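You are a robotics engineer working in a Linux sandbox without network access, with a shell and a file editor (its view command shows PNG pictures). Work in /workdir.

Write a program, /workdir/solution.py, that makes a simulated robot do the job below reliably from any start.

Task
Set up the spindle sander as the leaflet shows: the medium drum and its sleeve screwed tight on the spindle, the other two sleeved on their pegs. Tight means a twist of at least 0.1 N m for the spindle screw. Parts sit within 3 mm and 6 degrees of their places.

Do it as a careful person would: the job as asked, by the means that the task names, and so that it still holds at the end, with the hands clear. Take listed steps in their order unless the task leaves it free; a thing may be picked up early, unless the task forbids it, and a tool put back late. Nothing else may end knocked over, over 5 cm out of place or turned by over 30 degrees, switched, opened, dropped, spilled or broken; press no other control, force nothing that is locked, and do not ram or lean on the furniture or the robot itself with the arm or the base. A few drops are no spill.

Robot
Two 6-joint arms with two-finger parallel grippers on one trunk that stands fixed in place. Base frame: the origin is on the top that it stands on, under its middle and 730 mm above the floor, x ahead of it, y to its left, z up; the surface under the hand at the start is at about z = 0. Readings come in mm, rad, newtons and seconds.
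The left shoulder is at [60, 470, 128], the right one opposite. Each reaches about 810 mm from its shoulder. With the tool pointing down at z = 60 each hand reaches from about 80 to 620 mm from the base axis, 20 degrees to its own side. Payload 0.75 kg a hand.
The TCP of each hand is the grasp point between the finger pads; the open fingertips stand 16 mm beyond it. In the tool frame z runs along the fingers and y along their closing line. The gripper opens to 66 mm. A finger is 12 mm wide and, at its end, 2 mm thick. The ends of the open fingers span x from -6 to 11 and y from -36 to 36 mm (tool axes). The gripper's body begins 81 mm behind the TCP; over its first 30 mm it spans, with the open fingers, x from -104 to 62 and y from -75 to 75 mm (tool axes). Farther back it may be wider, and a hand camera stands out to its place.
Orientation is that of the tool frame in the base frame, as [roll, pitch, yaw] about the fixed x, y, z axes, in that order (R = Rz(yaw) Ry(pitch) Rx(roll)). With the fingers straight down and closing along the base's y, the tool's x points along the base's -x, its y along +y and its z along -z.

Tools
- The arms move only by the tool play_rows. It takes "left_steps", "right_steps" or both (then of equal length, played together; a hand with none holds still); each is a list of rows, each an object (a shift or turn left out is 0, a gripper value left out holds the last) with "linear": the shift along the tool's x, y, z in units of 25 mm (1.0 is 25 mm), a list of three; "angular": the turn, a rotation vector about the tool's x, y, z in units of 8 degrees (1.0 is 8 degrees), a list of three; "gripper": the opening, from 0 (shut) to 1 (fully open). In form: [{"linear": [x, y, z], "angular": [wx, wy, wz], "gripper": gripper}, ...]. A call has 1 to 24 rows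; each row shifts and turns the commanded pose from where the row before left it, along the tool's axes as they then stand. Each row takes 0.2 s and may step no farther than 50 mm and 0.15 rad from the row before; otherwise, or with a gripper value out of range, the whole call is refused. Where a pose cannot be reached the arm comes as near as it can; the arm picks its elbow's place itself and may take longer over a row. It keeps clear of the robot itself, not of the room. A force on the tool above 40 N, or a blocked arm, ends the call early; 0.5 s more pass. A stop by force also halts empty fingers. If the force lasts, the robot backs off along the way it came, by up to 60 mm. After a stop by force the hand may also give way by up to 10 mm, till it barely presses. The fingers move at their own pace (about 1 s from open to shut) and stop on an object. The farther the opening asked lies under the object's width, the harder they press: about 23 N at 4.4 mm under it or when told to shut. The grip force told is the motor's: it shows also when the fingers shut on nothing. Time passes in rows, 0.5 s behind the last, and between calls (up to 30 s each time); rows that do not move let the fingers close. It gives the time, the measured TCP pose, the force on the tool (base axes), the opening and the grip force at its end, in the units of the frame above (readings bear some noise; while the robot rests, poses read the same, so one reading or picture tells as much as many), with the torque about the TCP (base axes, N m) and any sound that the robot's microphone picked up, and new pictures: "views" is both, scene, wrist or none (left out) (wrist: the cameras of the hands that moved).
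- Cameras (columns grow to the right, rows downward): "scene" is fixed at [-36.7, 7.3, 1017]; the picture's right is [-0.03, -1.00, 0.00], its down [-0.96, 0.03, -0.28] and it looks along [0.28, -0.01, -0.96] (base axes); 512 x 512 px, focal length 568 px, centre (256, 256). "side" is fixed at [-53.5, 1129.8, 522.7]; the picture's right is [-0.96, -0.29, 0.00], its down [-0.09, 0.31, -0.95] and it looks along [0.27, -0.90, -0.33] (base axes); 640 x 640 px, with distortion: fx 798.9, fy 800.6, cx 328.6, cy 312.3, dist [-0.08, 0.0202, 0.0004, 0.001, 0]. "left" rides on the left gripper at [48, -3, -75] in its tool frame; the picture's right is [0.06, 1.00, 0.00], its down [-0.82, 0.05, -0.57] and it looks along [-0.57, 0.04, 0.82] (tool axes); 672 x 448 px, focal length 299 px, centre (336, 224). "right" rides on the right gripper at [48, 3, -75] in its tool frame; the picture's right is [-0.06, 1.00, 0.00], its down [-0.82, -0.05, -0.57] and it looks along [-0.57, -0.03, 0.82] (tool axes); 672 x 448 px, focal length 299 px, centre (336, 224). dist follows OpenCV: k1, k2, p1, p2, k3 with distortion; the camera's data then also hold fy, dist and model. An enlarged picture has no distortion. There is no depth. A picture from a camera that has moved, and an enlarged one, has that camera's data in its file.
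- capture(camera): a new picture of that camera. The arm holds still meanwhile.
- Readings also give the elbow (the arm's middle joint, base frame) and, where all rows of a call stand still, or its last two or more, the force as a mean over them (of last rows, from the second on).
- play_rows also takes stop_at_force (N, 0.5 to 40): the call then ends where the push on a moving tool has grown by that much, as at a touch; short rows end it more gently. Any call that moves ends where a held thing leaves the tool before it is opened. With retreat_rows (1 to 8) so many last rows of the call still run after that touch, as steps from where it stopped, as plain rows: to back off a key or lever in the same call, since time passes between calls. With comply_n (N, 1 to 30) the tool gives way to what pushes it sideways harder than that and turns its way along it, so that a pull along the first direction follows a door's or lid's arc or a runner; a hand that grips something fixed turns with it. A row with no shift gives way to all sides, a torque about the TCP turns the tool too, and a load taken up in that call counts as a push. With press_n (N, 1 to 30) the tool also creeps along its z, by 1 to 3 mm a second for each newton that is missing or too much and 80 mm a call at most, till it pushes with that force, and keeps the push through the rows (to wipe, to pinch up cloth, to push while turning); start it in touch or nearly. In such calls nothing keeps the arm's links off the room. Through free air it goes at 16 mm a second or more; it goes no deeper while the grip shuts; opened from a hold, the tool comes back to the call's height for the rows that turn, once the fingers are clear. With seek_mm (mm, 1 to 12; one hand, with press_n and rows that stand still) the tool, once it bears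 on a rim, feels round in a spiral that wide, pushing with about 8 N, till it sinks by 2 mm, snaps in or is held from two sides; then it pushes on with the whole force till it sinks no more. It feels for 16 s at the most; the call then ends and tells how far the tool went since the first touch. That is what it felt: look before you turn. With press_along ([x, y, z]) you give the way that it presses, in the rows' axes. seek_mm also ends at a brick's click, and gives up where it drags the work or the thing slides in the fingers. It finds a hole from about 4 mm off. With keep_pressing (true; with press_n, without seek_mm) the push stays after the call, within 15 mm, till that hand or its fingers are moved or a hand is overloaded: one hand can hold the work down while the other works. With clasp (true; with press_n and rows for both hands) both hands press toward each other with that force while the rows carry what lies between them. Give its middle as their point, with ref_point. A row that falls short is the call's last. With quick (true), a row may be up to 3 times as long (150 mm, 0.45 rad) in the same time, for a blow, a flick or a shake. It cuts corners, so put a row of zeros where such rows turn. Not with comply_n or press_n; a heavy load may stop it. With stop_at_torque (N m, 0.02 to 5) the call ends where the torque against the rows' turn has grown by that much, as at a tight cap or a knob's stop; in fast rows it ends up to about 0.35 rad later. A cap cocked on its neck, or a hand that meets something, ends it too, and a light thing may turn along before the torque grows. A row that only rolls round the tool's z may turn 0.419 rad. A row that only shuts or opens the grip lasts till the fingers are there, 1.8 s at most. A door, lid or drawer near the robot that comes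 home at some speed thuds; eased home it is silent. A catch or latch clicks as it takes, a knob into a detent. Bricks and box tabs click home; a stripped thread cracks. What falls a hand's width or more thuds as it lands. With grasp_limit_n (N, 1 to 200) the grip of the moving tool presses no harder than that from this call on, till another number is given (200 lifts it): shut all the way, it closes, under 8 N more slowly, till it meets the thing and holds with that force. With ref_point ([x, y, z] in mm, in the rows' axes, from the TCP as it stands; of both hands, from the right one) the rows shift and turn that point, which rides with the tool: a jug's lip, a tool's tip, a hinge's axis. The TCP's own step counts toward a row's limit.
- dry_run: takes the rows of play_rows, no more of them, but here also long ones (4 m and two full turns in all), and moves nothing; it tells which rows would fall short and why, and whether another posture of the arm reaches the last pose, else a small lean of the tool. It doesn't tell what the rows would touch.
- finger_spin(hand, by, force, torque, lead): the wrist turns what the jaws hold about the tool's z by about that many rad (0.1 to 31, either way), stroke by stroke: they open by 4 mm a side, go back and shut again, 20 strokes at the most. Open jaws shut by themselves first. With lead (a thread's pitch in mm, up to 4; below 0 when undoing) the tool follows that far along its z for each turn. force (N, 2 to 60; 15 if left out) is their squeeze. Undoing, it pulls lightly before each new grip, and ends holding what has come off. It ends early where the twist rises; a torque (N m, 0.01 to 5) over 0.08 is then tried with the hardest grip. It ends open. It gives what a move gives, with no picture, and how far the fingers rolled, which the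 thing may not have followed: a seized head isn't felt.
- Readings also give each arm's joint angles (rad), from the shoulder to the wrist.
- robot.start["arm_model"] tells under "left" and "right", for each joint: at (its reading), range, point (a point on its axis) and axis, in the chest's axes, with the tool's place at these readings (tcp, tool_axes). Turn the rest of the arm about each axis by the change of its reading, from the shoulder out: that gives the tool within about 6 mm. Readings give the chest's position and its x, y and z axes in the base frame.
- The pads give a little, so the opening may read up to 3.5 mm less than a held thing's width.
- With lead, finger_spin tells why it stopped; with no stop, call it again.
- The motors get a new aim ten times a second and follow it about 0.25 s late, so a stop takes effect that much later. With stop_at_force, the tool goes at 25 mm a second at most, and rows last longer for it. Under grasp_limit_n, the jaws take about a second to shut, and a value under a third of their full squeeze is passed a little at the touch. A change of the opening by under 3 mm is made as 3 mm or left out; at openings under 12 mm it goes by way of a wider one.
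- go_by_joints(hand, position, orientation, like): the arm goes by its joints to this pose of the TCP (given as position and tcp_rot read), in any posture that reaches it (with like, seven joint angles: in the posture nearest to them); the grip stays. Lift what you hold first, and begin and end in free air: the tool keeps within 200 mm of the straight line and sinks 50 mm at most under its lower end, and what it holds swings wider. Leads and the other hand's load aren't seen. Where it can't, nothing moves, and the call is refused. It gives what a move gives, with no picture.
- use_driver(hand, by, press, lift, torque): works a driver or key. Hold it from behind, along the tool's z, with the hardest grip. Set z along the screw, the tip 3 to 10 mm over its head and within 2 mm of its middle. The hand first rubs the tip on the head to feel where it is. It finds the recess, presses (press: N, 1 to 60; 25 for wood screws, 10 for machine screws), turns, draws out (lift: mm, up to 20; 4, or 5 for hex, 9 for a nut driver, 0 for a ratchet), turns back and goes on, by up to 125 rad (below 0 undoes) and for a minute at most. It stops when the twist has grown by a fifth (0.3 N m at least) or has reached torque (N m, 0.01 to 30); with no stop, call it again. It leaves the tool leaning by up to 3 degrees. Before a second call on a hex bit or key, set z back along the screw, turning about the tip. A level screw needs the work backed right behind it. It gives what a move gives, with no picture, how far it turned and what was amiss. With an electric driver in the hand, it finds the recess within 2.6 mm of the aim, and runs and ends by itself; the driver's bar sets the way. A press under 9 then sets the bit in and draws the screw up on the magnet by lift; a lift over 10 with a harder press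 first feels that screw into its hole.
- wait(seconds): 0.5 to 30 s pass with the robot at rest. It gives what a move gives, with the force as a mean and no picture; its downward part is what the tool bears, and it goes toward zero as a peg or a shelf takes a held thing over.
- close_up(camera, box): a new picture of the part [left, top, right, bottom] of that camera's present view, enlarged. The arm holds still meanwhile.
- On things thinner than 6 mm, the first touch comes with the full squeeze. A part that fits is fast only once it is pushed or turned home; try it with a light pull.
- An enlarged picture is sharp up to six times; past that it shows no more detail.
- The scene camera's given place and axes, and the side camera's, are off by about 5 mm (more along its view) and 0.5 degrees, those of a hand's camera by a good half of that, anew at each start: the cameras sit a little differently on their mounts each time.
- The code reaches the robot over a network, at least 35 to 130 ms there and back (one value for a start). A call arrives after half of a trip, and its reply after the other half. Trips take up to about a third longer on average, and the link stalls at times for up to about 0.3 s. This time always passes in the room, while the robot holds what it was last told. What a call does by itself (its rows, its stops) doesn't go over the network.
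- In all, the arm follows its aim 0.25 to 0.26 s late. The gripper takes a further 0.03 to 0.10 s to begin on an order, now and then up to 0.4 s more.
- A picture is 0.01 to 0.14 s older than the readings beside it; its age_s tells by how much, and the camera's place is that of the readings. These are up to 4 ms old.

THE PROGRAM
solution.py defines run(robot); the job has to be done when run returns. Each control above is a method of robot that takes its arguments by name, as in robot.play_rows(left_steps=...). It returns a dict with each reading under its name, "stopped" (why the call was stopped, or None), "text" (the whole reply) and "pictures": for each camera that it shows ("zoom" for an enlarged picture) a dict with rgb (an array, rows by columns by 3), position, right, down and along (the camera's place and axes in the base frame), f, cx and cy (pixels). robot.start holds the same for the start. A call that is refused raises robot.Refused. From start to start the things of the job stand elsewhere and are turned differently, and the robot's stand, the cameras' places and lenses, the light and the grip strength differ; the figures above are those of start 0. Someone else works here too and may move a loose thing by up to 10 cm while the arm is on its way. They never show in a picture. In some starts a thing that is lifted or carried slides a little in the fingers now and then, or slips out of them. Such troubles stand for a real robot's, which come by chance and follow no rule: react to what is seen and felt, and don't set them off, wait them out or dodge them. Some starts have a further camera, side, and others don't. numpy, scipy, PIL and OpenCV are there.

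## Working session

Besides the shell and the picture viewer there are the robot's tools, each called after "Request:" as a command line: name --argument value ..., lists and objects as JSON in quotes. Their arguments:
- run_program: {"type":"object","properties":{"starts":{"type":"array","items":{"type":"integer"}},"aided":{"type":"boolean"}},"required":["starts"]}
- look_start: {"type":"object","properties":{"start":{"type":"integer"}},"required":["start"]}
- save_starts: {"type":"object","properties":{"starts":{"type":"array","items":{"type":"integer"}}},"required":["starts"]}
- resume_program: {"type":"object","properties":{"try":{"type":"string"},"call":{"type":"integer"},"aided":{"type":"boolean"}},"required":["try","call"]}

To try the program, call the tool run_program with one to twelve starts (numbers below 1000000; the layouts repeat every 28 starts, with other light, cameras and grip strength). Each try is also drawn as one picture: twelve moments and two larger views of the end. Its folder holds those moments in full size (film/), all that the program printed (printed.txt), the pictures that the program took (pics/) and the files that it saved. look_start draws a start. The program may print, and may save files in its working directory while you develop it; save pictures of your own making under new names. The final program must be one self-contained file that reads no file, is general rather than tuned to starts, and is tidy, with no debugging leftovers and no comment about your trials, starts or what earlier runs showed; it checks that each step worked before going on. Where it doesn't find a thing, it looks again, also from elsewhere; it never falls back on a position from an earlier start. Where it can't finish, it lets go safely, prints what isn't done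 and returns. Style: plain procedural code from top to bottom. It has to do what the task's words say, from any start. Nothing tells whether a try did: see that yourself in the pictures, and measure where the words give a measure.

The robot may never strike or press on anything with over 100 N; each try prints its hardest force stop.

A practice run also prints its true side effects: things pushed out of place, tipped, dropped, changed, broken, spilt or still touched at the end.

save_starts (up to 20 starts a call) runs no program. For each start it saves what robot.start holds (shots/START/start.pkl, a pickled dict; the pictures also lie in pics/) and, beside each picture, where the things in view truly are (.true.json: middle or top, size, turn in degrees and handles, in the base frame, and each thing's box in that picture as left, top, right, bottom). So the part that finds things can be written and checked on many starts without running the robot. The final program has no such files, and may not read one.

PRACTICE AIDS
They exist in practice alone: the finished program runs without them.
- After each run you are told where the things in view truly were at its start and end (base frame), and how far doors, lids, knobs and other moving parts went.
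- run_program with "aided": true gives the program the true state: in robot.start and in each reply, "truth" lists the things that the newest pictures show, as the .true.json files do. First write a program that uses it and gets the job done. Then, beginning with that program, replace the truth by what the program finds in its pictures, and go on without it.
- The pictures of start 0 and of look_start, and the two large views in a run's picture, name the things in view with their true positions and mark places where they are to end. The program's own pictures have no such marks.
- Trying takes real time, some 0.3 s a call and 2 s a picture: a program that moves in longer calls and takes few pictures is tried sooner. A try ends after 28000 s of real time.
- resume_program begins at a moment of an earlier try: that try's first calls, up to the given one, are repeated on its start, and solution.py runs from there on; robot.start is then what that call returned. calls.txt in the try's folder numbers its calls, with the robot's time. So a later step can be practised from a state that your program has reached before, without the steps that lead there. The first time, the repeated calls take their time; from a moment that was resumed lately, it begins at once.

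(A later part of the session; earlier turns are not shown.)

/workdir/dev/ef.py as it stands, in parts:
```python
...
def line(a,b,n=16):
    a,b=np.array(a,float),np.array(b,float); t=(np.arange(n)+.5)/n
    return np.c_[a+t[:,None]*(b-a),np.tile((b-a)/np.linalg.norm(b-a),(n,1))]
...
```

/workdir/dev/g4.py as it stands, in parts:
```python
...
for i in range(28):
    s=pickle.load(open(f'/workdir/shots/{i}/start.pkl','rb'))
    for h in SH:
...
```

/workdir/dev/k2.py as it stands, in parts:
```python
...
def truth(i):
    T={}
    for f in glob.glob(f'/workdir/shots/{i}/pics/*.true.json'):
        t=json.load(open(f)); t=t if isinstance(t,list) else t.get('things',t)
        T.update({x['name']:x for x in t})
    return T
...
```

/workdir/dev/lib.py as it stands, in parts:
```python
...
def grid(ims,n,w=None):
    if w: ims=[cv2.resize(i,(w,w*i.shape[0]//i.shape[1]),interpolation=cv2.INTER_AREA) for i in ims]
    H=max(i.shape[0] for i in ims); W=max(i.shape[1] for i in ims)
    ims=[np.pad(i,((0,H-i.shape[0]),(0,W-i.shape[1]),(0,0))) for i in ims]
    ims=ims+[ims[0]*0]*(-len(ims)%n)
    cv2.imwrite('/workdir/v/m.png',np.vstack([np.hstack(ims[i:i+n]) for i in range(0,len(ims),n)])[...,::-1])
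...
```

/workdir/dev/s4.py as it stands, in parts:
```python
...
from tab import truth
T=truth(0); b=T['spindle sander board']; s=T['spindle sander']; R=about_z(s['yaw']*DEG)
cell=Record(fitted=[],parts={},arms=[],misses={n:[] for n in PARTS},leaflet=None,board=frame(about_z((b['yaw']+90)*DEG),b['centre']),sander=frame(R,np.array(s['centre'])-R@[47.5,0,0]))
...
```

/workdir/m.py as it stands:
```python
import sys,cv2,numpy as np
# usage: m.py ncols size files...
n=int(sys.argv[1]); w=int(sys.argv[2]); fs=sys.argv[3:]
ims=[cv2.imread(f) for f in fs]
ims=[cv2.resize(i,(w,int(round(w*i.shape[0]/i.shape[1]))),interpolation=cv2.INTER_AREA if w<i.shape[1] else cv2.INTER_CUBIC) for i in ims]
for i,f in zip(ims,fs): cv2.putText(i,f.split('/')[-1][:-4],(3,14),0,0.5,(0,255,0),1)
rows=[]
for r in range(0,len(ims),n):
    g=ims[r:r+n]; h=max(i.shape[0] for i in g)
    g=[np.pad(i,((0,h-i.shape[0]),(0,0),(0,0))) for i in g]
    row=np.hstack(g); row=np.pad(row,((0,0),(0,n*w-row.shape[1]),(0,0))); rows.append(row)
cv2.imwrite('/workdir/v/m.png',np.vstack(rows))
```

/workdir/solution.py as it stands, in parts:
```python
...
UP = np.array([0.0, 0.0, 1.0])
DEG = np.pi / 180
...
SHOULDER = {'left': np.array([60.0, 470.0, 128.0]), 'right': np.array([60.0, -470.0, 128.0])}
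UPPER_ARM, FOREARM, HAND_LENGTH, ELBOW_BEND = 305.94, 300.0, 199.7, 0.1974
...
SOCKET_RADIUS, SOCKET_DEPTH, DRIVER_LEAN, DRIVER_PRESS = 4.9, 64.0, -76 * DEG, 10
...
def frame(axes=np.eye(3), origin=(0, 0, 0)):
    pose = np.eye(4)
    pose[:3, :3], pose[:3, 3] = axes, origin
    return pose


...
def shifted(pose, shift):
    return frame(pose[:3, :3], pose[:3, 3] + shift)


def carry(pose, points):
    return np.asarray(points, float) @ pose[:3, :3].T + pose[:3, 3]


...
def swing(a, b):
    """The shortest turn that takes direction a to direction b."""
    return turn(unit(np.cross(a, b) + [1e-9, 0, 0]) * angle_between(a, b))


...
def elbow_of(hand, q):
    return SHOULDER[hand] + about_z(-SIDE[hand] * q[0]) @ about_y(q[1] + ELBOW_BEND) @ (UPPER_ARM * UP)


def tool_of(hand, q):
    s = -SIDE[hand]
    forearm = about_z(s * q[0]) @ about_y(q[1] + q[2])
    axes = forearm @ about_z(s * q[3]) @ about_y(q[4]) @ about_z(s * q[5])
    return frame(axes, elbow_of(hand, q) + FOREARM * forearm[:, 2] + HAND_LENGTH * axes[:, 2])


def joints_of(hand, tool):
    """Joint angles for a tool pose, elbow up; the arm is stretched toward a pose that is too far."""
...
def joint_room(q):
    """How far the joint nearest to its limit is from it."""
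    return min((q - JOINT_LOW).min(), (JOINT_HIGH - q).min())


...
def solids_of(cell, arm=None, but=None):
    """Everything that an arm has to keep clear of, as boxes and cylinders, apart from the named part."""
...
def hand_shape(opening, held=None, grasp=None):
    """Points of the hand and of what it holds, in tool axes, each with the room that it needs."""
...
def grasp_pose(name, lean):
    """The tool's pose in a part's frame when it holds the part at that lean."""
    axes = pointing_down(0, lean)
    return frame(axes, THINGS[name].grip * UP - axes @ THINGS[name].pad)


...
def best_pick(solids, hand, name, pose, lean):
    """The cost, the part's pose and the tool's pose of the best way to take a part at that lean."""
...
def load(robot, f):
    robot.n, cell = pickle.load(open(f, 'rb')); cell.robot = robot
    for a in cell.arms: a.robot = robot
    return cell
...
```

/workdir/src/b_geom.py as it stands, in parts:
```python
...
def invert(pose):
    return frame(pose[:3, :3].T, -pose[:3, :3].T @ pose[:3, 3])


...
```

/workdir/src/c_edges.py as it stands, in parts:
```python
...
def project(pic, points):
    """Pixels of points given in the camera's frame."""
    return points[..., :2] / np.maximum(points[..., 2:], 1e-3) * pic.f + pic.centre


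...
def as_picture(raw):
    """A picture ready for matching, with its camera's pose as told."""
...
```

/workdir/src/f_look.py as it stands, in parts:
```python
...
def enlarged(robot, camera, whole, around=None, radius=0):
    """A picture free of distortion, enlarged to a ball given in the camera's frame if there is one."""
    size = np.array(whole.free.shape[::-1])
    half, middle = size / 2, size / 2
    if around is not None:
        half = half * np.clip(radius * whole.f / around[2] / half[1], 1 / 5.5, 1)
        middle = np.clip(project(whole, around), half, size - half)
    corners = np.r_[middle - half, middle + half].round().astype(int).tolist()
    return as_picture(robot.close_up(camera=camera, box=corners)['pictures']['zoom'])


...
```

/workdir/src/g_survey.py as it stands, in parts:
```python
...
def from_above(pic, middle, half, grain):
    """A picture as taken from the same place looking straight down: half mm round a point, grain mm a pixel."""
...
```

```bash
cd /workdir; ./lg runs/035_start62 | sed -n '/===== screw 0/,/===== large drum 0/p' | grep -av "sink\|^sander\|^survey" | cut -c1-130 | awk '!/^ part|^ shifts|^ driver/' | head -130
```

```text
===== screw 0 389.2
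plan screw 4.7 left -62 389.2 
travel right 0 2 0.3 [24. 191.]
travel left 0 0 67.4 [277. 92.]
plan screw 4.7 left -62 403.1 
travel left 0 0 67.4 [89. 92.]
 pick miss [0.7 -0.59 0.75]
 at grasp [0.44 -1.55 -0.54] [0.2 0.2 0.9] 417.4
 width -1.2 28.3
 held screw 85 0.52 [0.7 -0.76 0.] [-0.86 0.1 -0.] y -0.44
travel left 0 1 10.0 [100. 35.]
 sander 86 1.0 26 [-0.23 0.65 0.05] [-0.02 0.05 -0.02]
travel left 0 0 68.4 [93. 270.]
 held screw 87 0.81 [-0.34 0.1 -1.1] [-1.25 -1.44 0.] y 0.11
travel left 0 0 10.0 [270. 35.]
 changed 0.91 2.5
 held screw 88 0.73 [-0.46 0.39 -1.09] [1.09 1.06 -0.] y 0.05
 sander 89 1.0 14 [-0.15 0.67 0.19] [-0.01 0.02 -0.01]
travel left 0 0 73.9 [98. 269.]
 held screw 90 0.74 [-0.01 0.09 0.33] [0.3 0.72 0.] y 0.03
travel left 0 0 10.0 [269. 35.]
 sander 91 1.0 14 [-0.27 0.2 0.62] [-0.02 0.03 -0.03]
travel left 0 0 75.7 [100. 269.]
 held screw 92 0.73 [-0.53 0.02 -1.08] [0.03 1. 0.] y 0.03
put down screw [409.98 7.44 14.87] [-0.49 0.86 0.15] 0.8441693030986325
travel left 0 0 22.7 [268. 48.]
===== screw 1 524.1
plan screw 3.9 left -54 524.1 
travel left 0 0 57.9 [85. 83.]
 over 94 [0.34 0.06 0.04]
 pick miss [0.24 -0.78 3.07]
 at grasp [-1.44 -1.69 -0.67] [1. -0.5 0.8] 537.1
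 width -1.4 27.9
 held screw 97 0.43 [0.99 0.65 0.88] [-0.09 -0.32 -0.] y 0.68
 held screw 98 0.45 [-0.79 0.94 -3.38] [0.73 -0.7 0.] y 0.67
travel left 0 1 10.0 [71. 35.]
 changed 0.66 3.4
 held screw 99 0.41 [0.93 0.71 -0.25] [0.17 -1.15 -0.] y 0.64
 held screw 100 0.46 [-5.87 -0.36 -2.82] [0.02 13.35 -0.] y -0.37
travel left 0 0 74.5 [99. 268.]
 held screw 101 0.45 [-0.47 0.95 -2.47] [0.22 -0.35 0.] y 0.87
 held screw 102 0.47 [-5.65 0.38 0.65] [-0.16 12.61 0.02] y 0.44
travel left 0 0 10.0 [268. 35.]
 changed 0.63 2.3
 held screw 103 0.42 [-0.76 0.56 -3.77] [-0.15 -0.87 -0.] y 0.61
 held screw 104 0.5 [-6.9 -0.78 -4.98] [-0.03 13.11 0.] y -0.77
travel left 0 0 74.6 [99. 268.]
 held screw 105 0.41 [-0.67 0.84 -3.33] [0.18 -0.63 -0.] y 0.77
 held screw 106 0.42 [-0.71 0.77 -5.78] [-0.02 -3.36 -0.] y 0.78
travel left 0 0 10.0 [268. 35.]
 changed 0.6 2.3
 held screw 107 0.45 [0.22 0.7 -0.55] [0.27 0.57 0.] y 0.6
 held screw 108 0.47 [2.34 0.64 -1.53] [0.09 -5.36 0.] y 0.6
travel left 0 0 73.8 [98. 268.]
 held screw 109 0.43 [0.12 0.64 -2.22] [-0.03 -0.87 0.] y 0.65
 held screw 110 0.52 [-7.29 0.4 -5.06] [-0.36 12.02 0.04] y 0.54
put down screw [442.91 126.22 14.87] [0. 0.99 0.15] 1.4242425273245534
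travel left 0 0 22.7 [259. 48.]
===== screw 2 647.7
plan screw 3.4 left -50 647.7 
travel left 0 0 53.5 [78. 80.]
 over 112 [0.42 0.04 0.]
 pick miss [-0.49 0.16 3.09]
 at grasp [-1.2 -0.3 -0.66] [0.3 -0.1 2.8] 662.9
 width -1.4 28.4
 held screw 115 0.5 [-0.01 -1.37 0.01] [-0.63 0.27 0.] y -1.13
 held screw 116 0.49 [-0.28 -1.42 -0.79] [-1.1 0.98 0.] y -1.01
travel left 0 1 10.0 [80. 35.]
 changed 0.76 4.1
 held screw 117 0.49 [0.68 -1.42 1.98] [-0.58 -0.48 -0.] y -1.2
 held screw 118 0.55 [0.5 -1.45 1.4] [0.13 -0.5 0.] y -1.5
 sander 119 1.0 53 [0.39 1.04 0.19] [-0.05 0.09 0.]
 sander 120 1.0 51 [0.01 -0.34 -0.18] [-0.06 0.05 -0.03]
 changed 0.74 1.8
 held screw 121 0.55 [0.67 0.03 1.99] [0.03 0.24 -0.] y -1.48
 sander 122 1.0 50 [0.4 -0.09 0.6] [-0.01 0.01 0.02]
 hover [0.64 -0.36 5.84] [0.22 -0.17] [0.1 -0.3 1.9]
 sander 123 1.0 48 [-1.08 -0.18 -0.68] [-0.06 0.06 -0.]
 hover [-0.09 -0.5 4.34] [-0.07 -0.16] [-0.7 0. 1.4]
 changed 0.54 3.1
 held screw 124 0.61 [-1.95 1.15 -3.82] [-1.45 0.28 0.] y 0.22
 sander 125 1.0 48 [0.26 0.38 0.25] [-0.02 0.03 0.03]
 entered [-0.84 1.93 -9.94] [1.37 0.7] [0.4 0.4 1.4]
 down -1.1 [1.35 -0.74 7.58] [0.33 -0.23] [-2.5 1.2 -0.2]
 sander 126 1.0 67 [0.75 0.79 0.38] [-0.14 0.15 0.]
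 post screw 127 0.92 [-0.35 0.1 5.31] [0.44 0.9 0.92 0.92 0.29] [-0.1 4.9 5.3 5.7 11.9]
dump screw call 486
travel left 0 0 10.6 [32. 277.]
travel right 0 0 14.1 [191. 81.]
STOP 706.0 right stopped in row 21 (right hand): the arm was blocked; the commanded pose is now the measured one
STOP 707.4 right stopped in row 5 (right hand): the arm was blocked; the commanded pose is now the measured one
 at driver [-0.96 -0.37 2.86] [4.4 -2. -0.8]
travel right 0 0 13.7 [44. 51.]
 head 134 0.88 0.76 [-0.36 0.32 18.96] [-0.33 -0.41 3.33]
 tip [-3.25 3.29 3.02] [1.84 1.29] [-1.1 -0.1 -2.5]
 head 136 0.87 0.93 [-0.33 0.31 19.02] [0.11 0.3 -0.76]
 tip [-0.45 -0.45 12.86] [0.27 0.28] [-0.9 -0.7 -1.8]
 head 138 0.82 0.95 [-0.33 0.31 19.] [-0.19 -0.21 0.34]
 tip [0.38 -0.57 5.79] [-0.03 -0.09] [-0.2 0.9 -2.1]
 press [4.18 4.96 -7.51] [0.4 1.3 6.3] [0.02, 0.17, 0.03] 747.2
 press [3.91 5.99 -11.52] [0.4 -0.7 9.5] [-0.32, 0.11, 0.52] click
stops so far: 2 751.7
 settled [0. 0.69 0.11 -0.8 0.29 0.] 758.3
travel right 1 0 10.6 [24. 45.]
 socket 140 0.75 [-0. -2.48 2.21]
 tip [-17.42 8.41 31.93] [7.29 -1.07] [0.8 0.3 -0.5]
 socket 142 0.74 [0.27 -0.29 -0.74]
 tip [0.39 1.77 15.18] [0.05 -0.2] [0.7 -0.1 -1.7]
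 socket 144 0.71 [0.1 0.2 0.14]
 tip [-0.05 -0.92 4.49] [0.12 0.42] [0.7 -0.3 -1.7]
 returned [-0.88 1. 0.66] [-0.1 0.1 -0.9]
dump tighten call 547
===== large drum 0 790.5
```

```bash
cd /workdir; d=runs/035_start62; python3 m.py 4 400 $d/d085_held.jpg $d/d087_held.jpg $d/d089_sander.jpg $d/d097_held.jpg $d/d101_held.jpg $d/d115_held.jpg $d/d121_held.jpg $d/d124_held.jpg $d/d128_driver.jpg $d/d129_driver.jpg $d/d130_driver.jpg $d/d131_driver.jpg; grep -a -A8 "dump screw" $d/log.txt | cut -c1-200
```

```text
dump screw call 486
travel left 0 0 10.6 [ 32. 277.]
travel right 0 0 14.1 [191.  81.]
STOP 706.0 right stopped in row 21 (right hand): the arm was blocked; the commanded pose is now the measured one
STOP 707.4 right stopped in row 5 (right hand): the arm was blocked; the commanded pose is now the measured one
  driver 128 0.99 [ 0.41 -0.87 -1.97] [-0.05  0.59 -0.05]
  driver 129 0.99 [ 1.58 -0.34 -0.38] [-0.06  0.66 -0.04]
  driver 130 0.99 [2.48 0.2  0.17] [-0.1   0.46  0.17]
  at driver [-0.96 -0.37  2.86] [ 4.4 -2.  -0.8]
```

View /workdir/v/m.png

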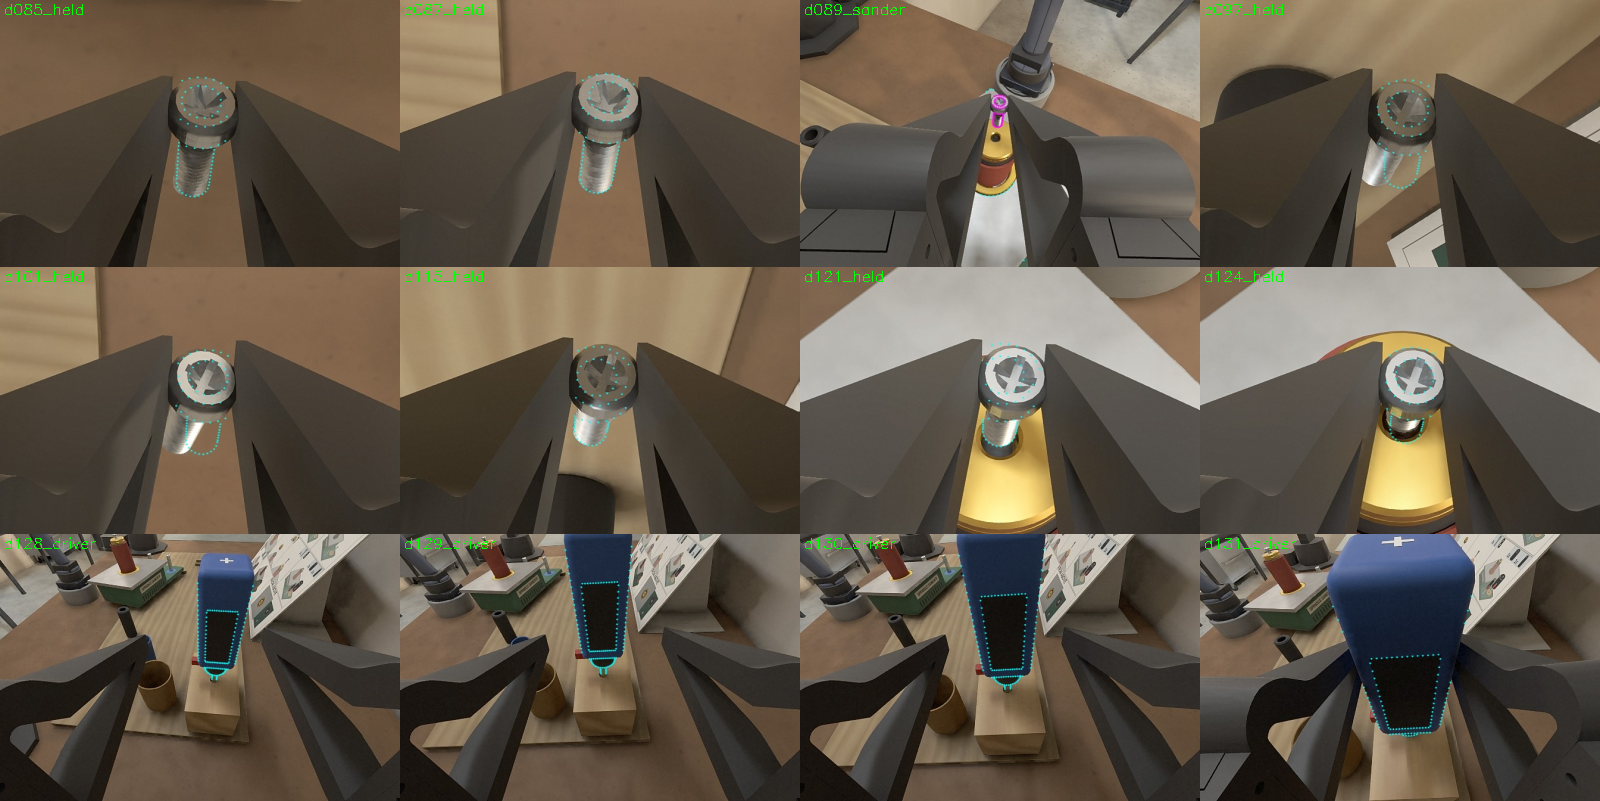

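```bash
cd /workdir; for s in 56 58 62 66; do stat -c '%y %n' runs/035_start$s/{solution.py,d001.pkl,log.txt,film.png} | cut -c12-19,36-; done; cat > dev/c1.py <<'E'
exec(open('/workdir/dev/lib.py').read())
n,cell=pickle.load(open('/workdir/runs/035_start62/screw.pkl','rb'))
def selfgap(hand,q,shape):
    t=tool_of(hand,q); p=carry(t,shape[:,:3]); a=SHOULDER[hand]; b=elbow_of(hand,q)
    f=np.clip((p-a)@(b-a)/((b-a)@(b-a)),0,1); d=np.linalg.norm(p-a-f[:,None]*(b-a),axis=1)
    low=p[:,2]<200; r=np.linalg.norm(p[:,:2]-a[:2],axis=1)
    return d.min().round(), shape[d.argmin(),:3], f[d.argmin()].round(2), 'turret', (r[low].min().round() if low.any() else None)
sh=hand_shape(66); g=grasp_pose('driver',DRIVER_LEAN)
for back,z in ((120,20),(120,0),(80,0),(52,0),(0,0)):
    t=cell.stand@frame(origin=(back,0,z))@g; q=joints_of('right',t); print(back,q,joint_room(q).round(2),selfgap('right',q,sh),t[:3,3], carry(t,[0,0,-HAND_LENGTH]))
pose=frame(swing(UP,np.array([-.5,.87,0])),[198.6+17.5,-531.6-30.4,25])
c,turned,tool=best_pick(solids_of(cell,but='large drum'),'right','large drum',pose,60*DEG)
for h in (100,80,60,0):
    q=joints_of('right',shifted(tool,h*UP)); print(h,q,selfgap('right',q,sh),tool[:3,2])
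import pickle
s=pickle.load(open('/workdir/shots/0/start.pkl','rb')); print([(j['range']) for j in s['arm_model']['right']['joints']] if 'joints' in s['arm_model']['right'] else s['arm_model']['right'])
E
python3 dev/c1.py
```

```text
04:40:25 runs/035_start56/solution.py
04:41:06 runs/035_start56/d001.pkl
04:58:33 runs/035_start56/log.txt
00:00:00 runs/035_start56/film.png
04:40:24 runs/035_start58/solution.py
04:40:58 runs/035_start58/d001.pkl
04:58:46 runs/035_start58/log.txt
00:00:00 runs/035_start58/film.png
04:40:24 runs/035_start62/solution.py
04:41:05 runs/035_start62/d001.pkl
05:08:08 runs/035_start62/log.txt
00:00:00 runs/035_start62/film.png
04:40:25 runs/035_start66/solution.py
04:41:08 runs/035_start66/d001.pkl
04:54:35 runs/035_start66/log.txt
00:00:00 runs/035_start66/film.png
120 [-0.47  0.31  1.73  1.12  1.87  0.98] 0.25 (np.float64(208.0), array([ 24., -75., -81.]), np.float64(0.83), 'turret', np.float64(359.0)) [ 428.59 -465.71  213.81] [ 430.41 -659.47  262.13]
120 [-0.47  0.34  1.75  1.1   1.84  0.92] 0.28 (np.float64(210.0), array([ 24., -75., -81.]), np.float64(0.79), 'turret', np.float64(305.0)) [ 428.59 -465.71  193.81] [ 430.41 -659.47  242.13]
80 [-0.38  0.29  1.83  1.15  1.76  0.93] 0.36 (np.float64(214.0), array([  24.,  -75., -111.]), np.float64(0.79), 'turret', np.float64(297.0)) [ 428.21 -425.71  193.81] [ 430.03 -619.47  242.13]
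52 [-0.32  0.26  1.87  1.19  1.71  0.94] 0.41 (np.float64(217.0), array([  24.,  -75., -111.]), np.float64(0.76), 'turret', np.float64(294.0)) [ 427.95 -397.71  193.81] [ 429.77 -591.47  242.13]
0 [-0.19  0.22  1.93  1.26  1.6   0.96] 0.52 (np.float64(225.0), array([  24.,  -75., -111.]), np.float64(0.73), 'turret', np.float64(294.0)) [ 427.46 -345.71  193.81] [ 429.28 -539.47  242.13]
100 [-0.71 -0.21  2.23  0.17  1.62  0.31] (np.float64(146.0), array([ 66., -20., -66.]), np.float64(0.3), 'turret', np.float64(147.0)) [-0.25  0.43 -0.87]
80 [-0.71 -0.17  2.27  0.17  1.54  0.29] (np.float64(143.0), array([ 66., -20., -66.]), np.float64(0.25), 'turret', np.float64(147.0)) [-0.25  0.43 -0.87]
60 [-0.71 -0.13  2.31  0.17  1.47  0.28] (np.float64(142.0), array([ 66., -20., -66.]), np.float64(0.2), 'turret', np.float64(145.0)) [-0.25  0.43 -0.87]
0 [-0.71  0.02  2.39  0.18  1.23  0.24] (np.float64(143.0), array([ 66., -20., -66.]), np.float64(0.08), 'turret', np.float64(145.0)) [-0.25  0.43 -0.87]
{'at': [0.90687, 0.29112, 0.0, 1.10794, 0.00052, 1.76104, 0.89884], 'range': [[-3.05433, 3.05433], [-1.81514, 1.22173], [0.0, 0.0], [0.03491, 3.10669], [-3.05433, 3.05433], [-1.8326, 2.19911], [-3.05433, 3.05433]], 'point': [[60.0, -470.0, -48.0], [60.0, -470.0, 0.0], [60.0, -470.0, 0.0], [148.2, -357.3, 270.3], [269.6, -202.1, 304.5], [330.3, -124.5, 321.6], [329.1, -126.0, 216.9]], 'axis': [[0.0, 0.0, 1.0], [-0.7876, 0.6162, 0.0], [0.0, 0.0, 0.0], [-0.7876, 0.6162, 0.0], [0.6071, 0.776, 0.171], [-0.7877, 0.6161, 0.0005], [-0.0118, -0.0142, -0.9998]], 'slides': [False, False, False, False, False, False, False], 'tcp': [328.1, -127.3, 121.9], 'tool_axes': [[-0.9999, -0.0072, 0.0111], [-0.0074, 0.9999, -0.0141], [-0.011, -0.0142, -0.9998]]}
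```

```bash
cd /workdir; ls runs/035_start62/pics | head -8; ls runs/035_start62/pics | wc -l; python3 - <<'E'
import cv2,numpy as np
f=cv2.imread('/workdir/runs/035_start62/film.png'); print(f.shape)
h=f.shape[0]; cv2.imwrite('/workdir/v/a.png',f[int(h*.6):])
E
python3 m.py 3 520 runs/035_start62/pics/000_scene.png shots/6/pics/000_right.png runs/035_start62/d001_sander.jpg shots/6/pics/000_side.png runs/035_start62/d133_driver.jpg v/a.png 2>&1 | tail -1; ls shots/6/pics
```

```text
000_left.json
000_left.png
000_right.json
000_right.png
000_scene.json
000_scene.png
000_side.json
000_side.png
662
(1000, 1280, 3)
000_left.json
000_left.png
000_left.true.json
000_right.json
000_right.png
000_right.true.json
000_scene.json
000_scene.png
000_scene.true.json
000_side.json
000_side.png
000_side.true.json
```

View /workdir/v/m.png

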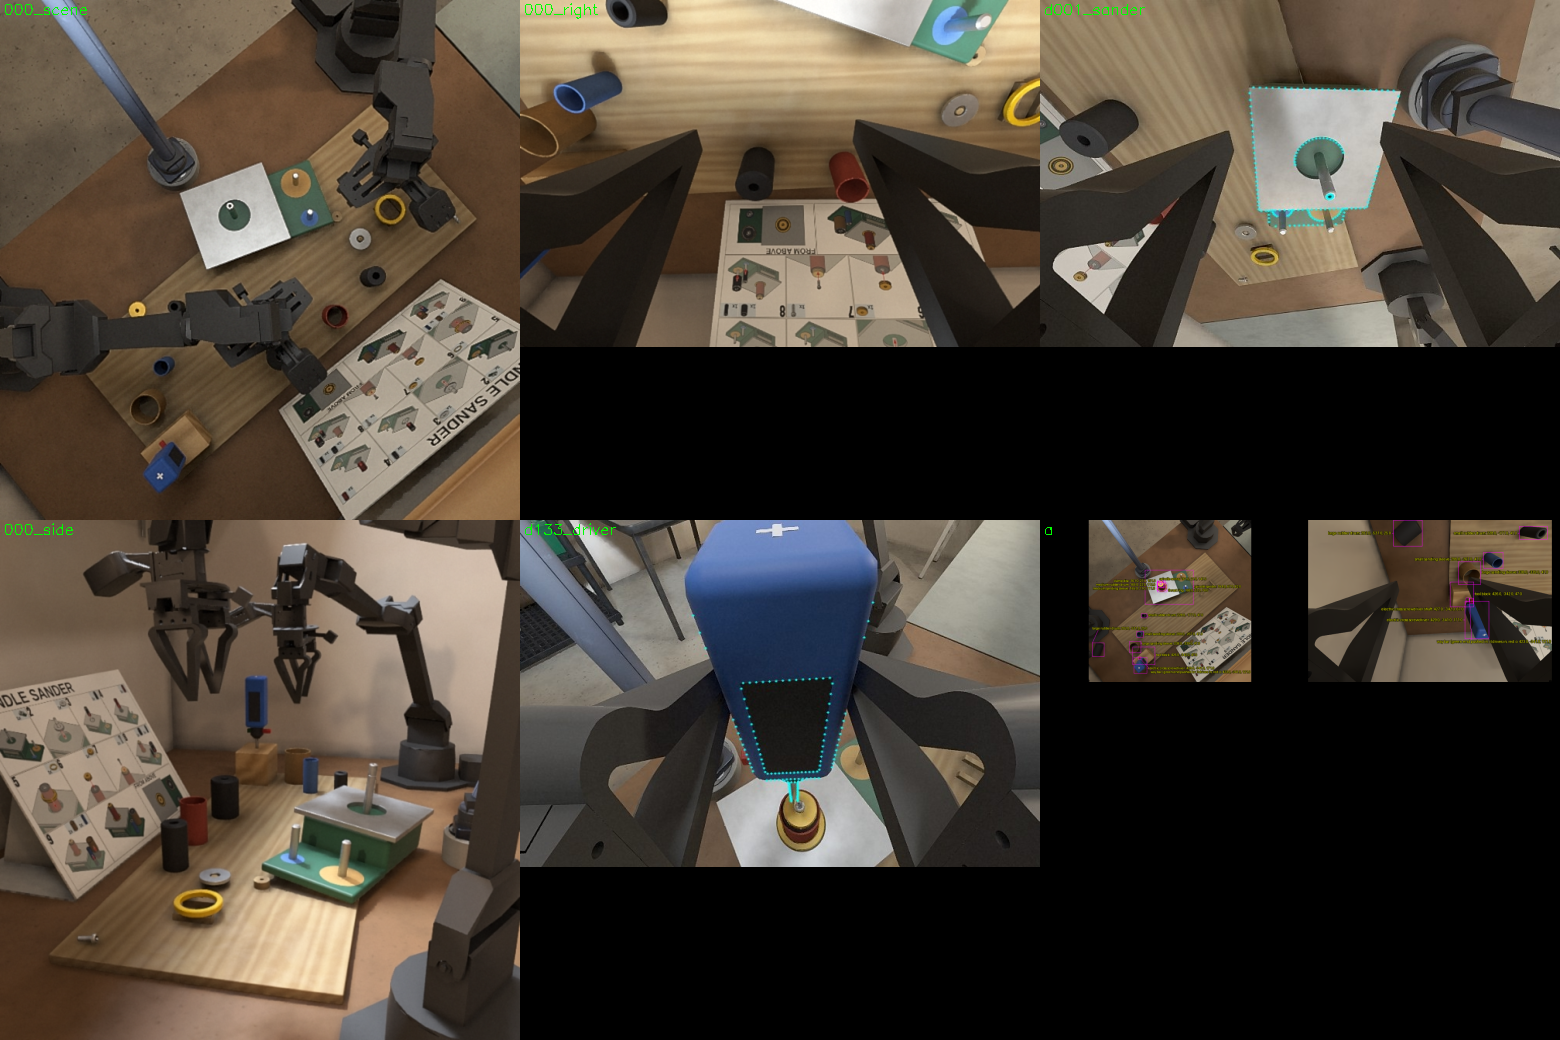

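```bash
cd /workdir; cat > dev/w1.py <<'E'
exec(open('/workdir/dev/lib.py').read())
ims=[]
for i in map(int,sys.argv[2:]):
    s=pickle.load(open(f'/workdir/shots/{i}/start.pkl','rb'))
    if sys.argv[1] not in s['pictures']: continue
    pic=as_picture(s['pictures'][sys.argv[1]])
    top=from_above(pic,np.array([300,0,0.]),(520,850),3.2)
    im=np.clip(255*(top.rgb/255.)**.7,0,255).astype(np.uint8)*top.free[...,None]
    im=np.ascontiguousarray(im)
    P=lambda p: tuple(project(top,carry(invert(top.view),np.array(p,float))).round().astype(int).tolist())
    for y in (-750,-700,-650,650,700): cv2.line(im,P([-200,y,0]),P([800,y,0]),(0,255,255) if y==-700 else (0,120,0),1)
    for x in (-100,700): cv2.line(im,P([x,-850,0]),P([x,850,0]),(0,255,255),1)
    cv2.putText(im,str(i),(5,20),0,.7,(255,255,0),2); ims.append(im)
grid(ims,3)
E
python3 dev/w1.py scene 0 1 2 3 4 5 6 7 8 9 10 11
```

```text
(no output)
```

View /workdir/v/m.png

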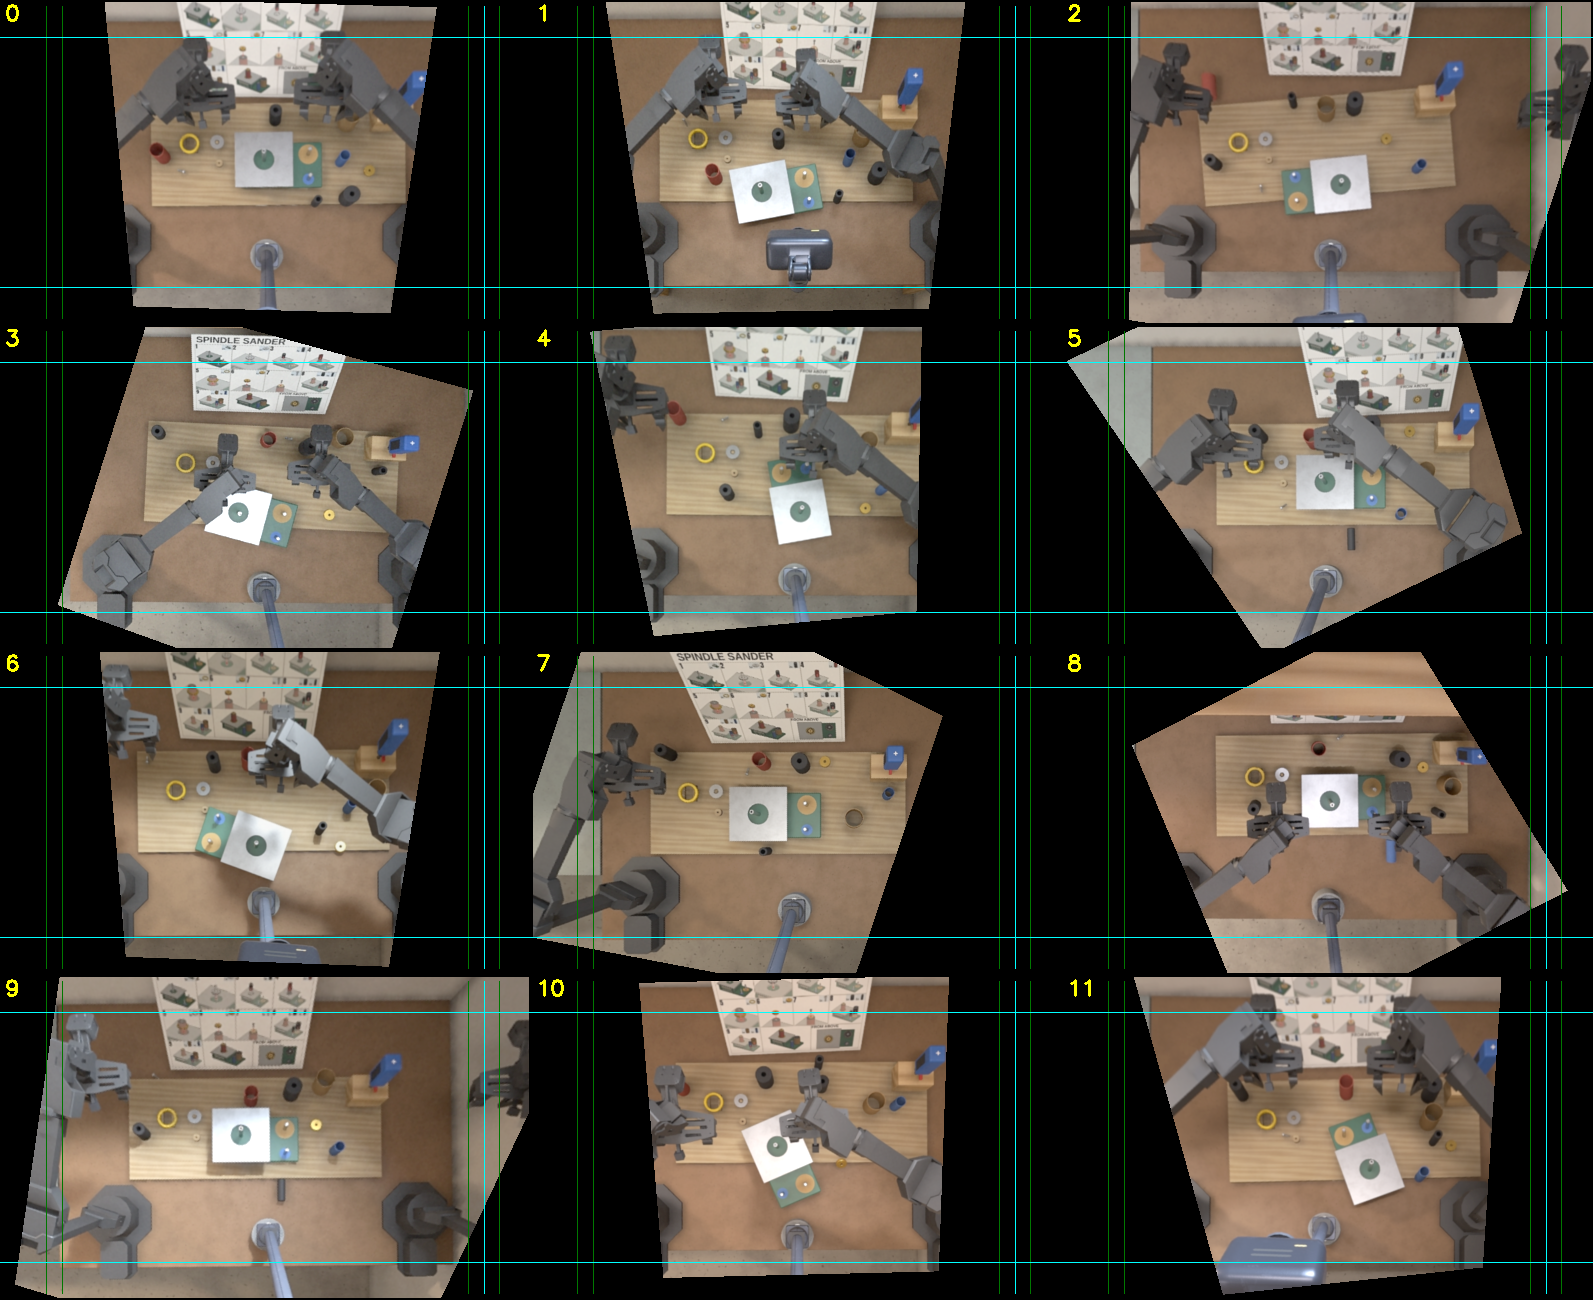

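```bash
cd /workdir; cat > dev/w2.py <<'E'
exec(open('/workdir/dev/lib.py').read())
ims=[]
for i in range(28):
    s=pickle.load(open(f'/workdir/shots/{i}/start.pkl','rb'))
    T={}
    for f in glob.glob(f'/workdir/shots/{i}/pics/*.true.json'):
        d=json.load(open(f))
        for t in (d if isinstance(d,list) else d['things']): T[t['name']]=t
    b=T['spindle sander board']; row=[]
    for cam in ('scene','side','right'):
        if cam not in s['pictures']: row.append(row[0]*0); continue
        pic=as_picture(s['pictures'][cam])
        top=from_above(pic,np.array([450,-650,0.]),(450,190),4.4)
        im=np.ascontiguousarray(np.clip(255*(top.rgb/255.)**.6,0,255).astype(np.uint8)*top.free[...,None])
        P=lambda p: tuple(project(top,carry(invert(top.view),np.array(p,float))).round().astype(int).tolist())
        for y in (-800,-700,-600,-500):
            for x in (0,400,850): cv2.line(im,P([x,y,0]),P([x+50,y,0]),(0,255,255) if y==-700 else (0,200,0),1)
        row.append(im)
    im=np.hstack(row); cv2.putText(im,'%d: %d %d %d'%(i,*b['centre'][:2],b['yaw']),(5,16),0,.55,(255,255,0),2); ims.append(np.pad(im,((0,4),(0,6),(0,0)),constant_values=255))
grid(ims,6)
E
python3 dev/w2.py
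```

```text
Traceback (most recent call last):
  File "/workdir/dev/w2.py", line 9, in <module>
    b=T['spindle sander board']; row=[]
      ~^^^^^^^^^^^^^^^^^^^^^^^^
KeyError: 'spindle sander board'
```

View /workdir/v/m.png

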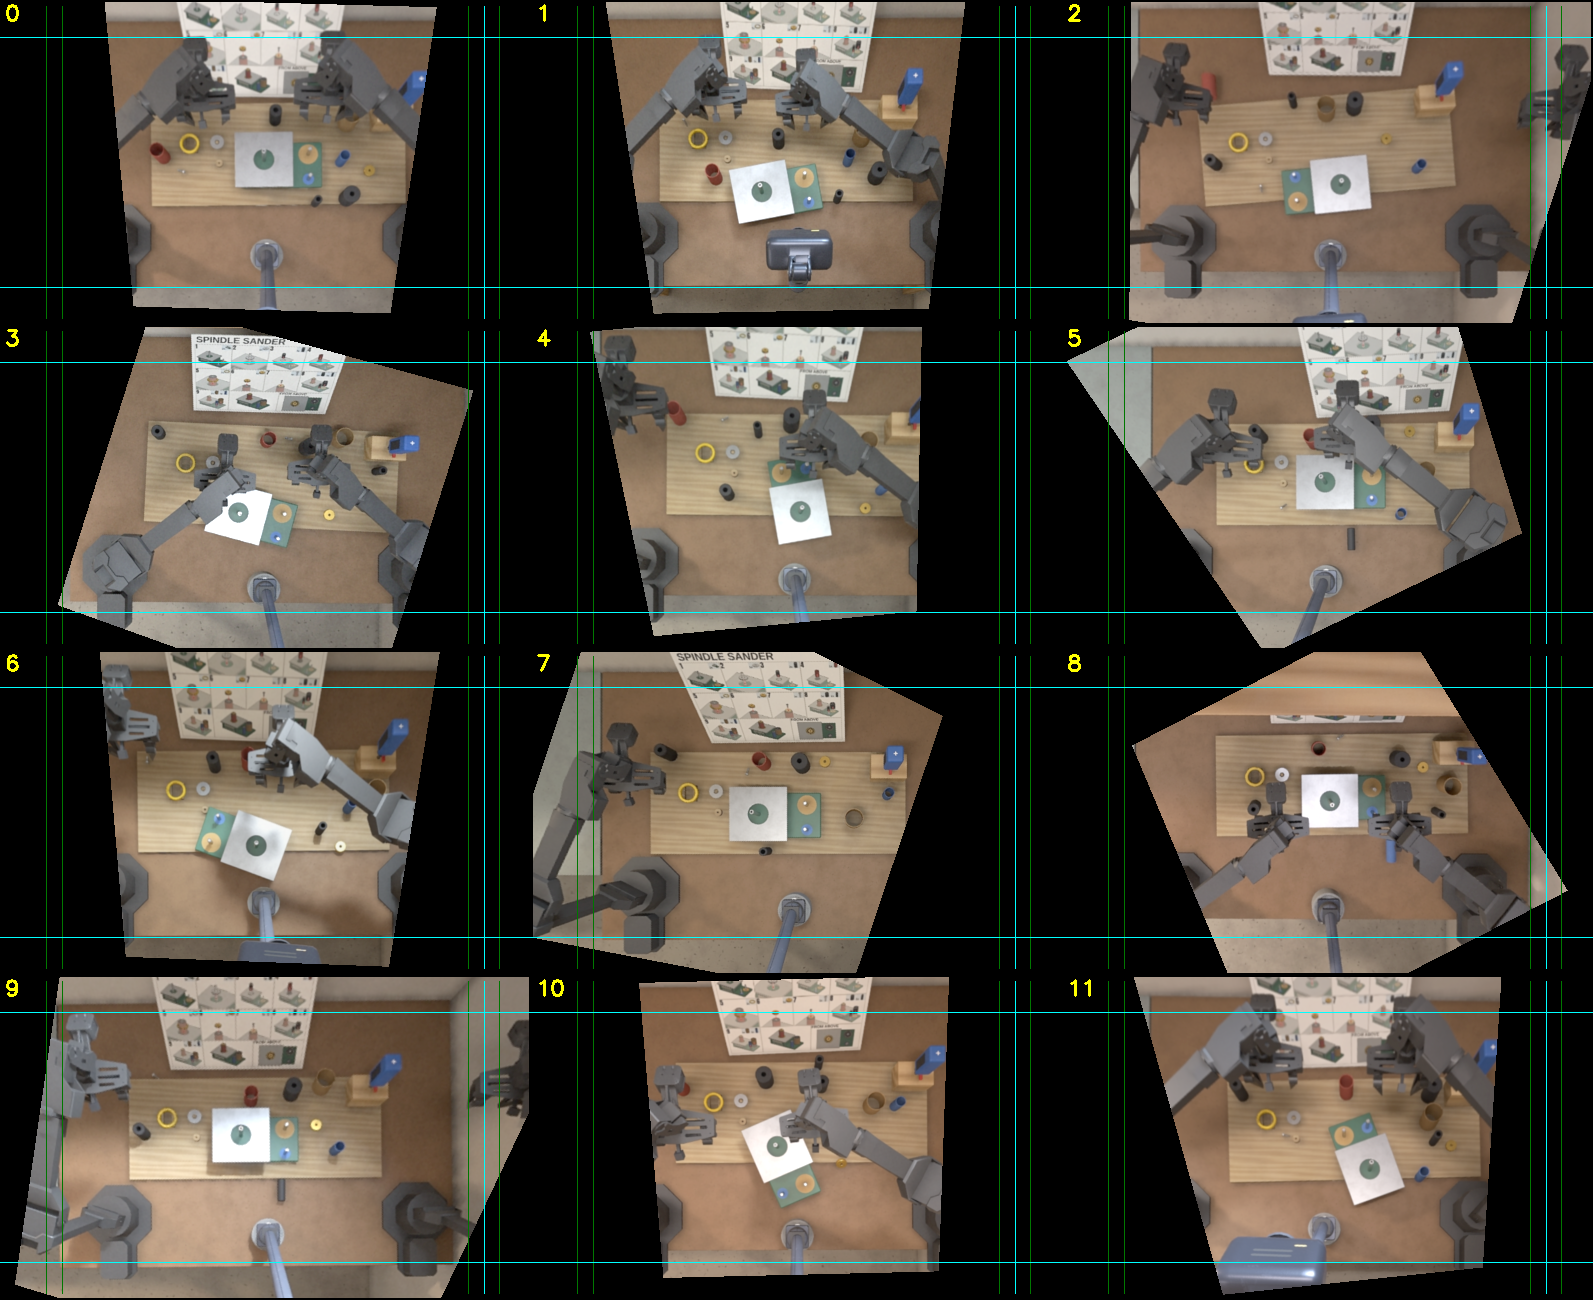

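```bash
cd /workdir; sed -i "s/b=T\['spindle sander board'\]; row=\[\]/b=T.get('tool block') or T['electric cross screwdriver']; row=[]/" dev/w2.py; python3 dev/w2.py && echo ok
```

```text
ok
```

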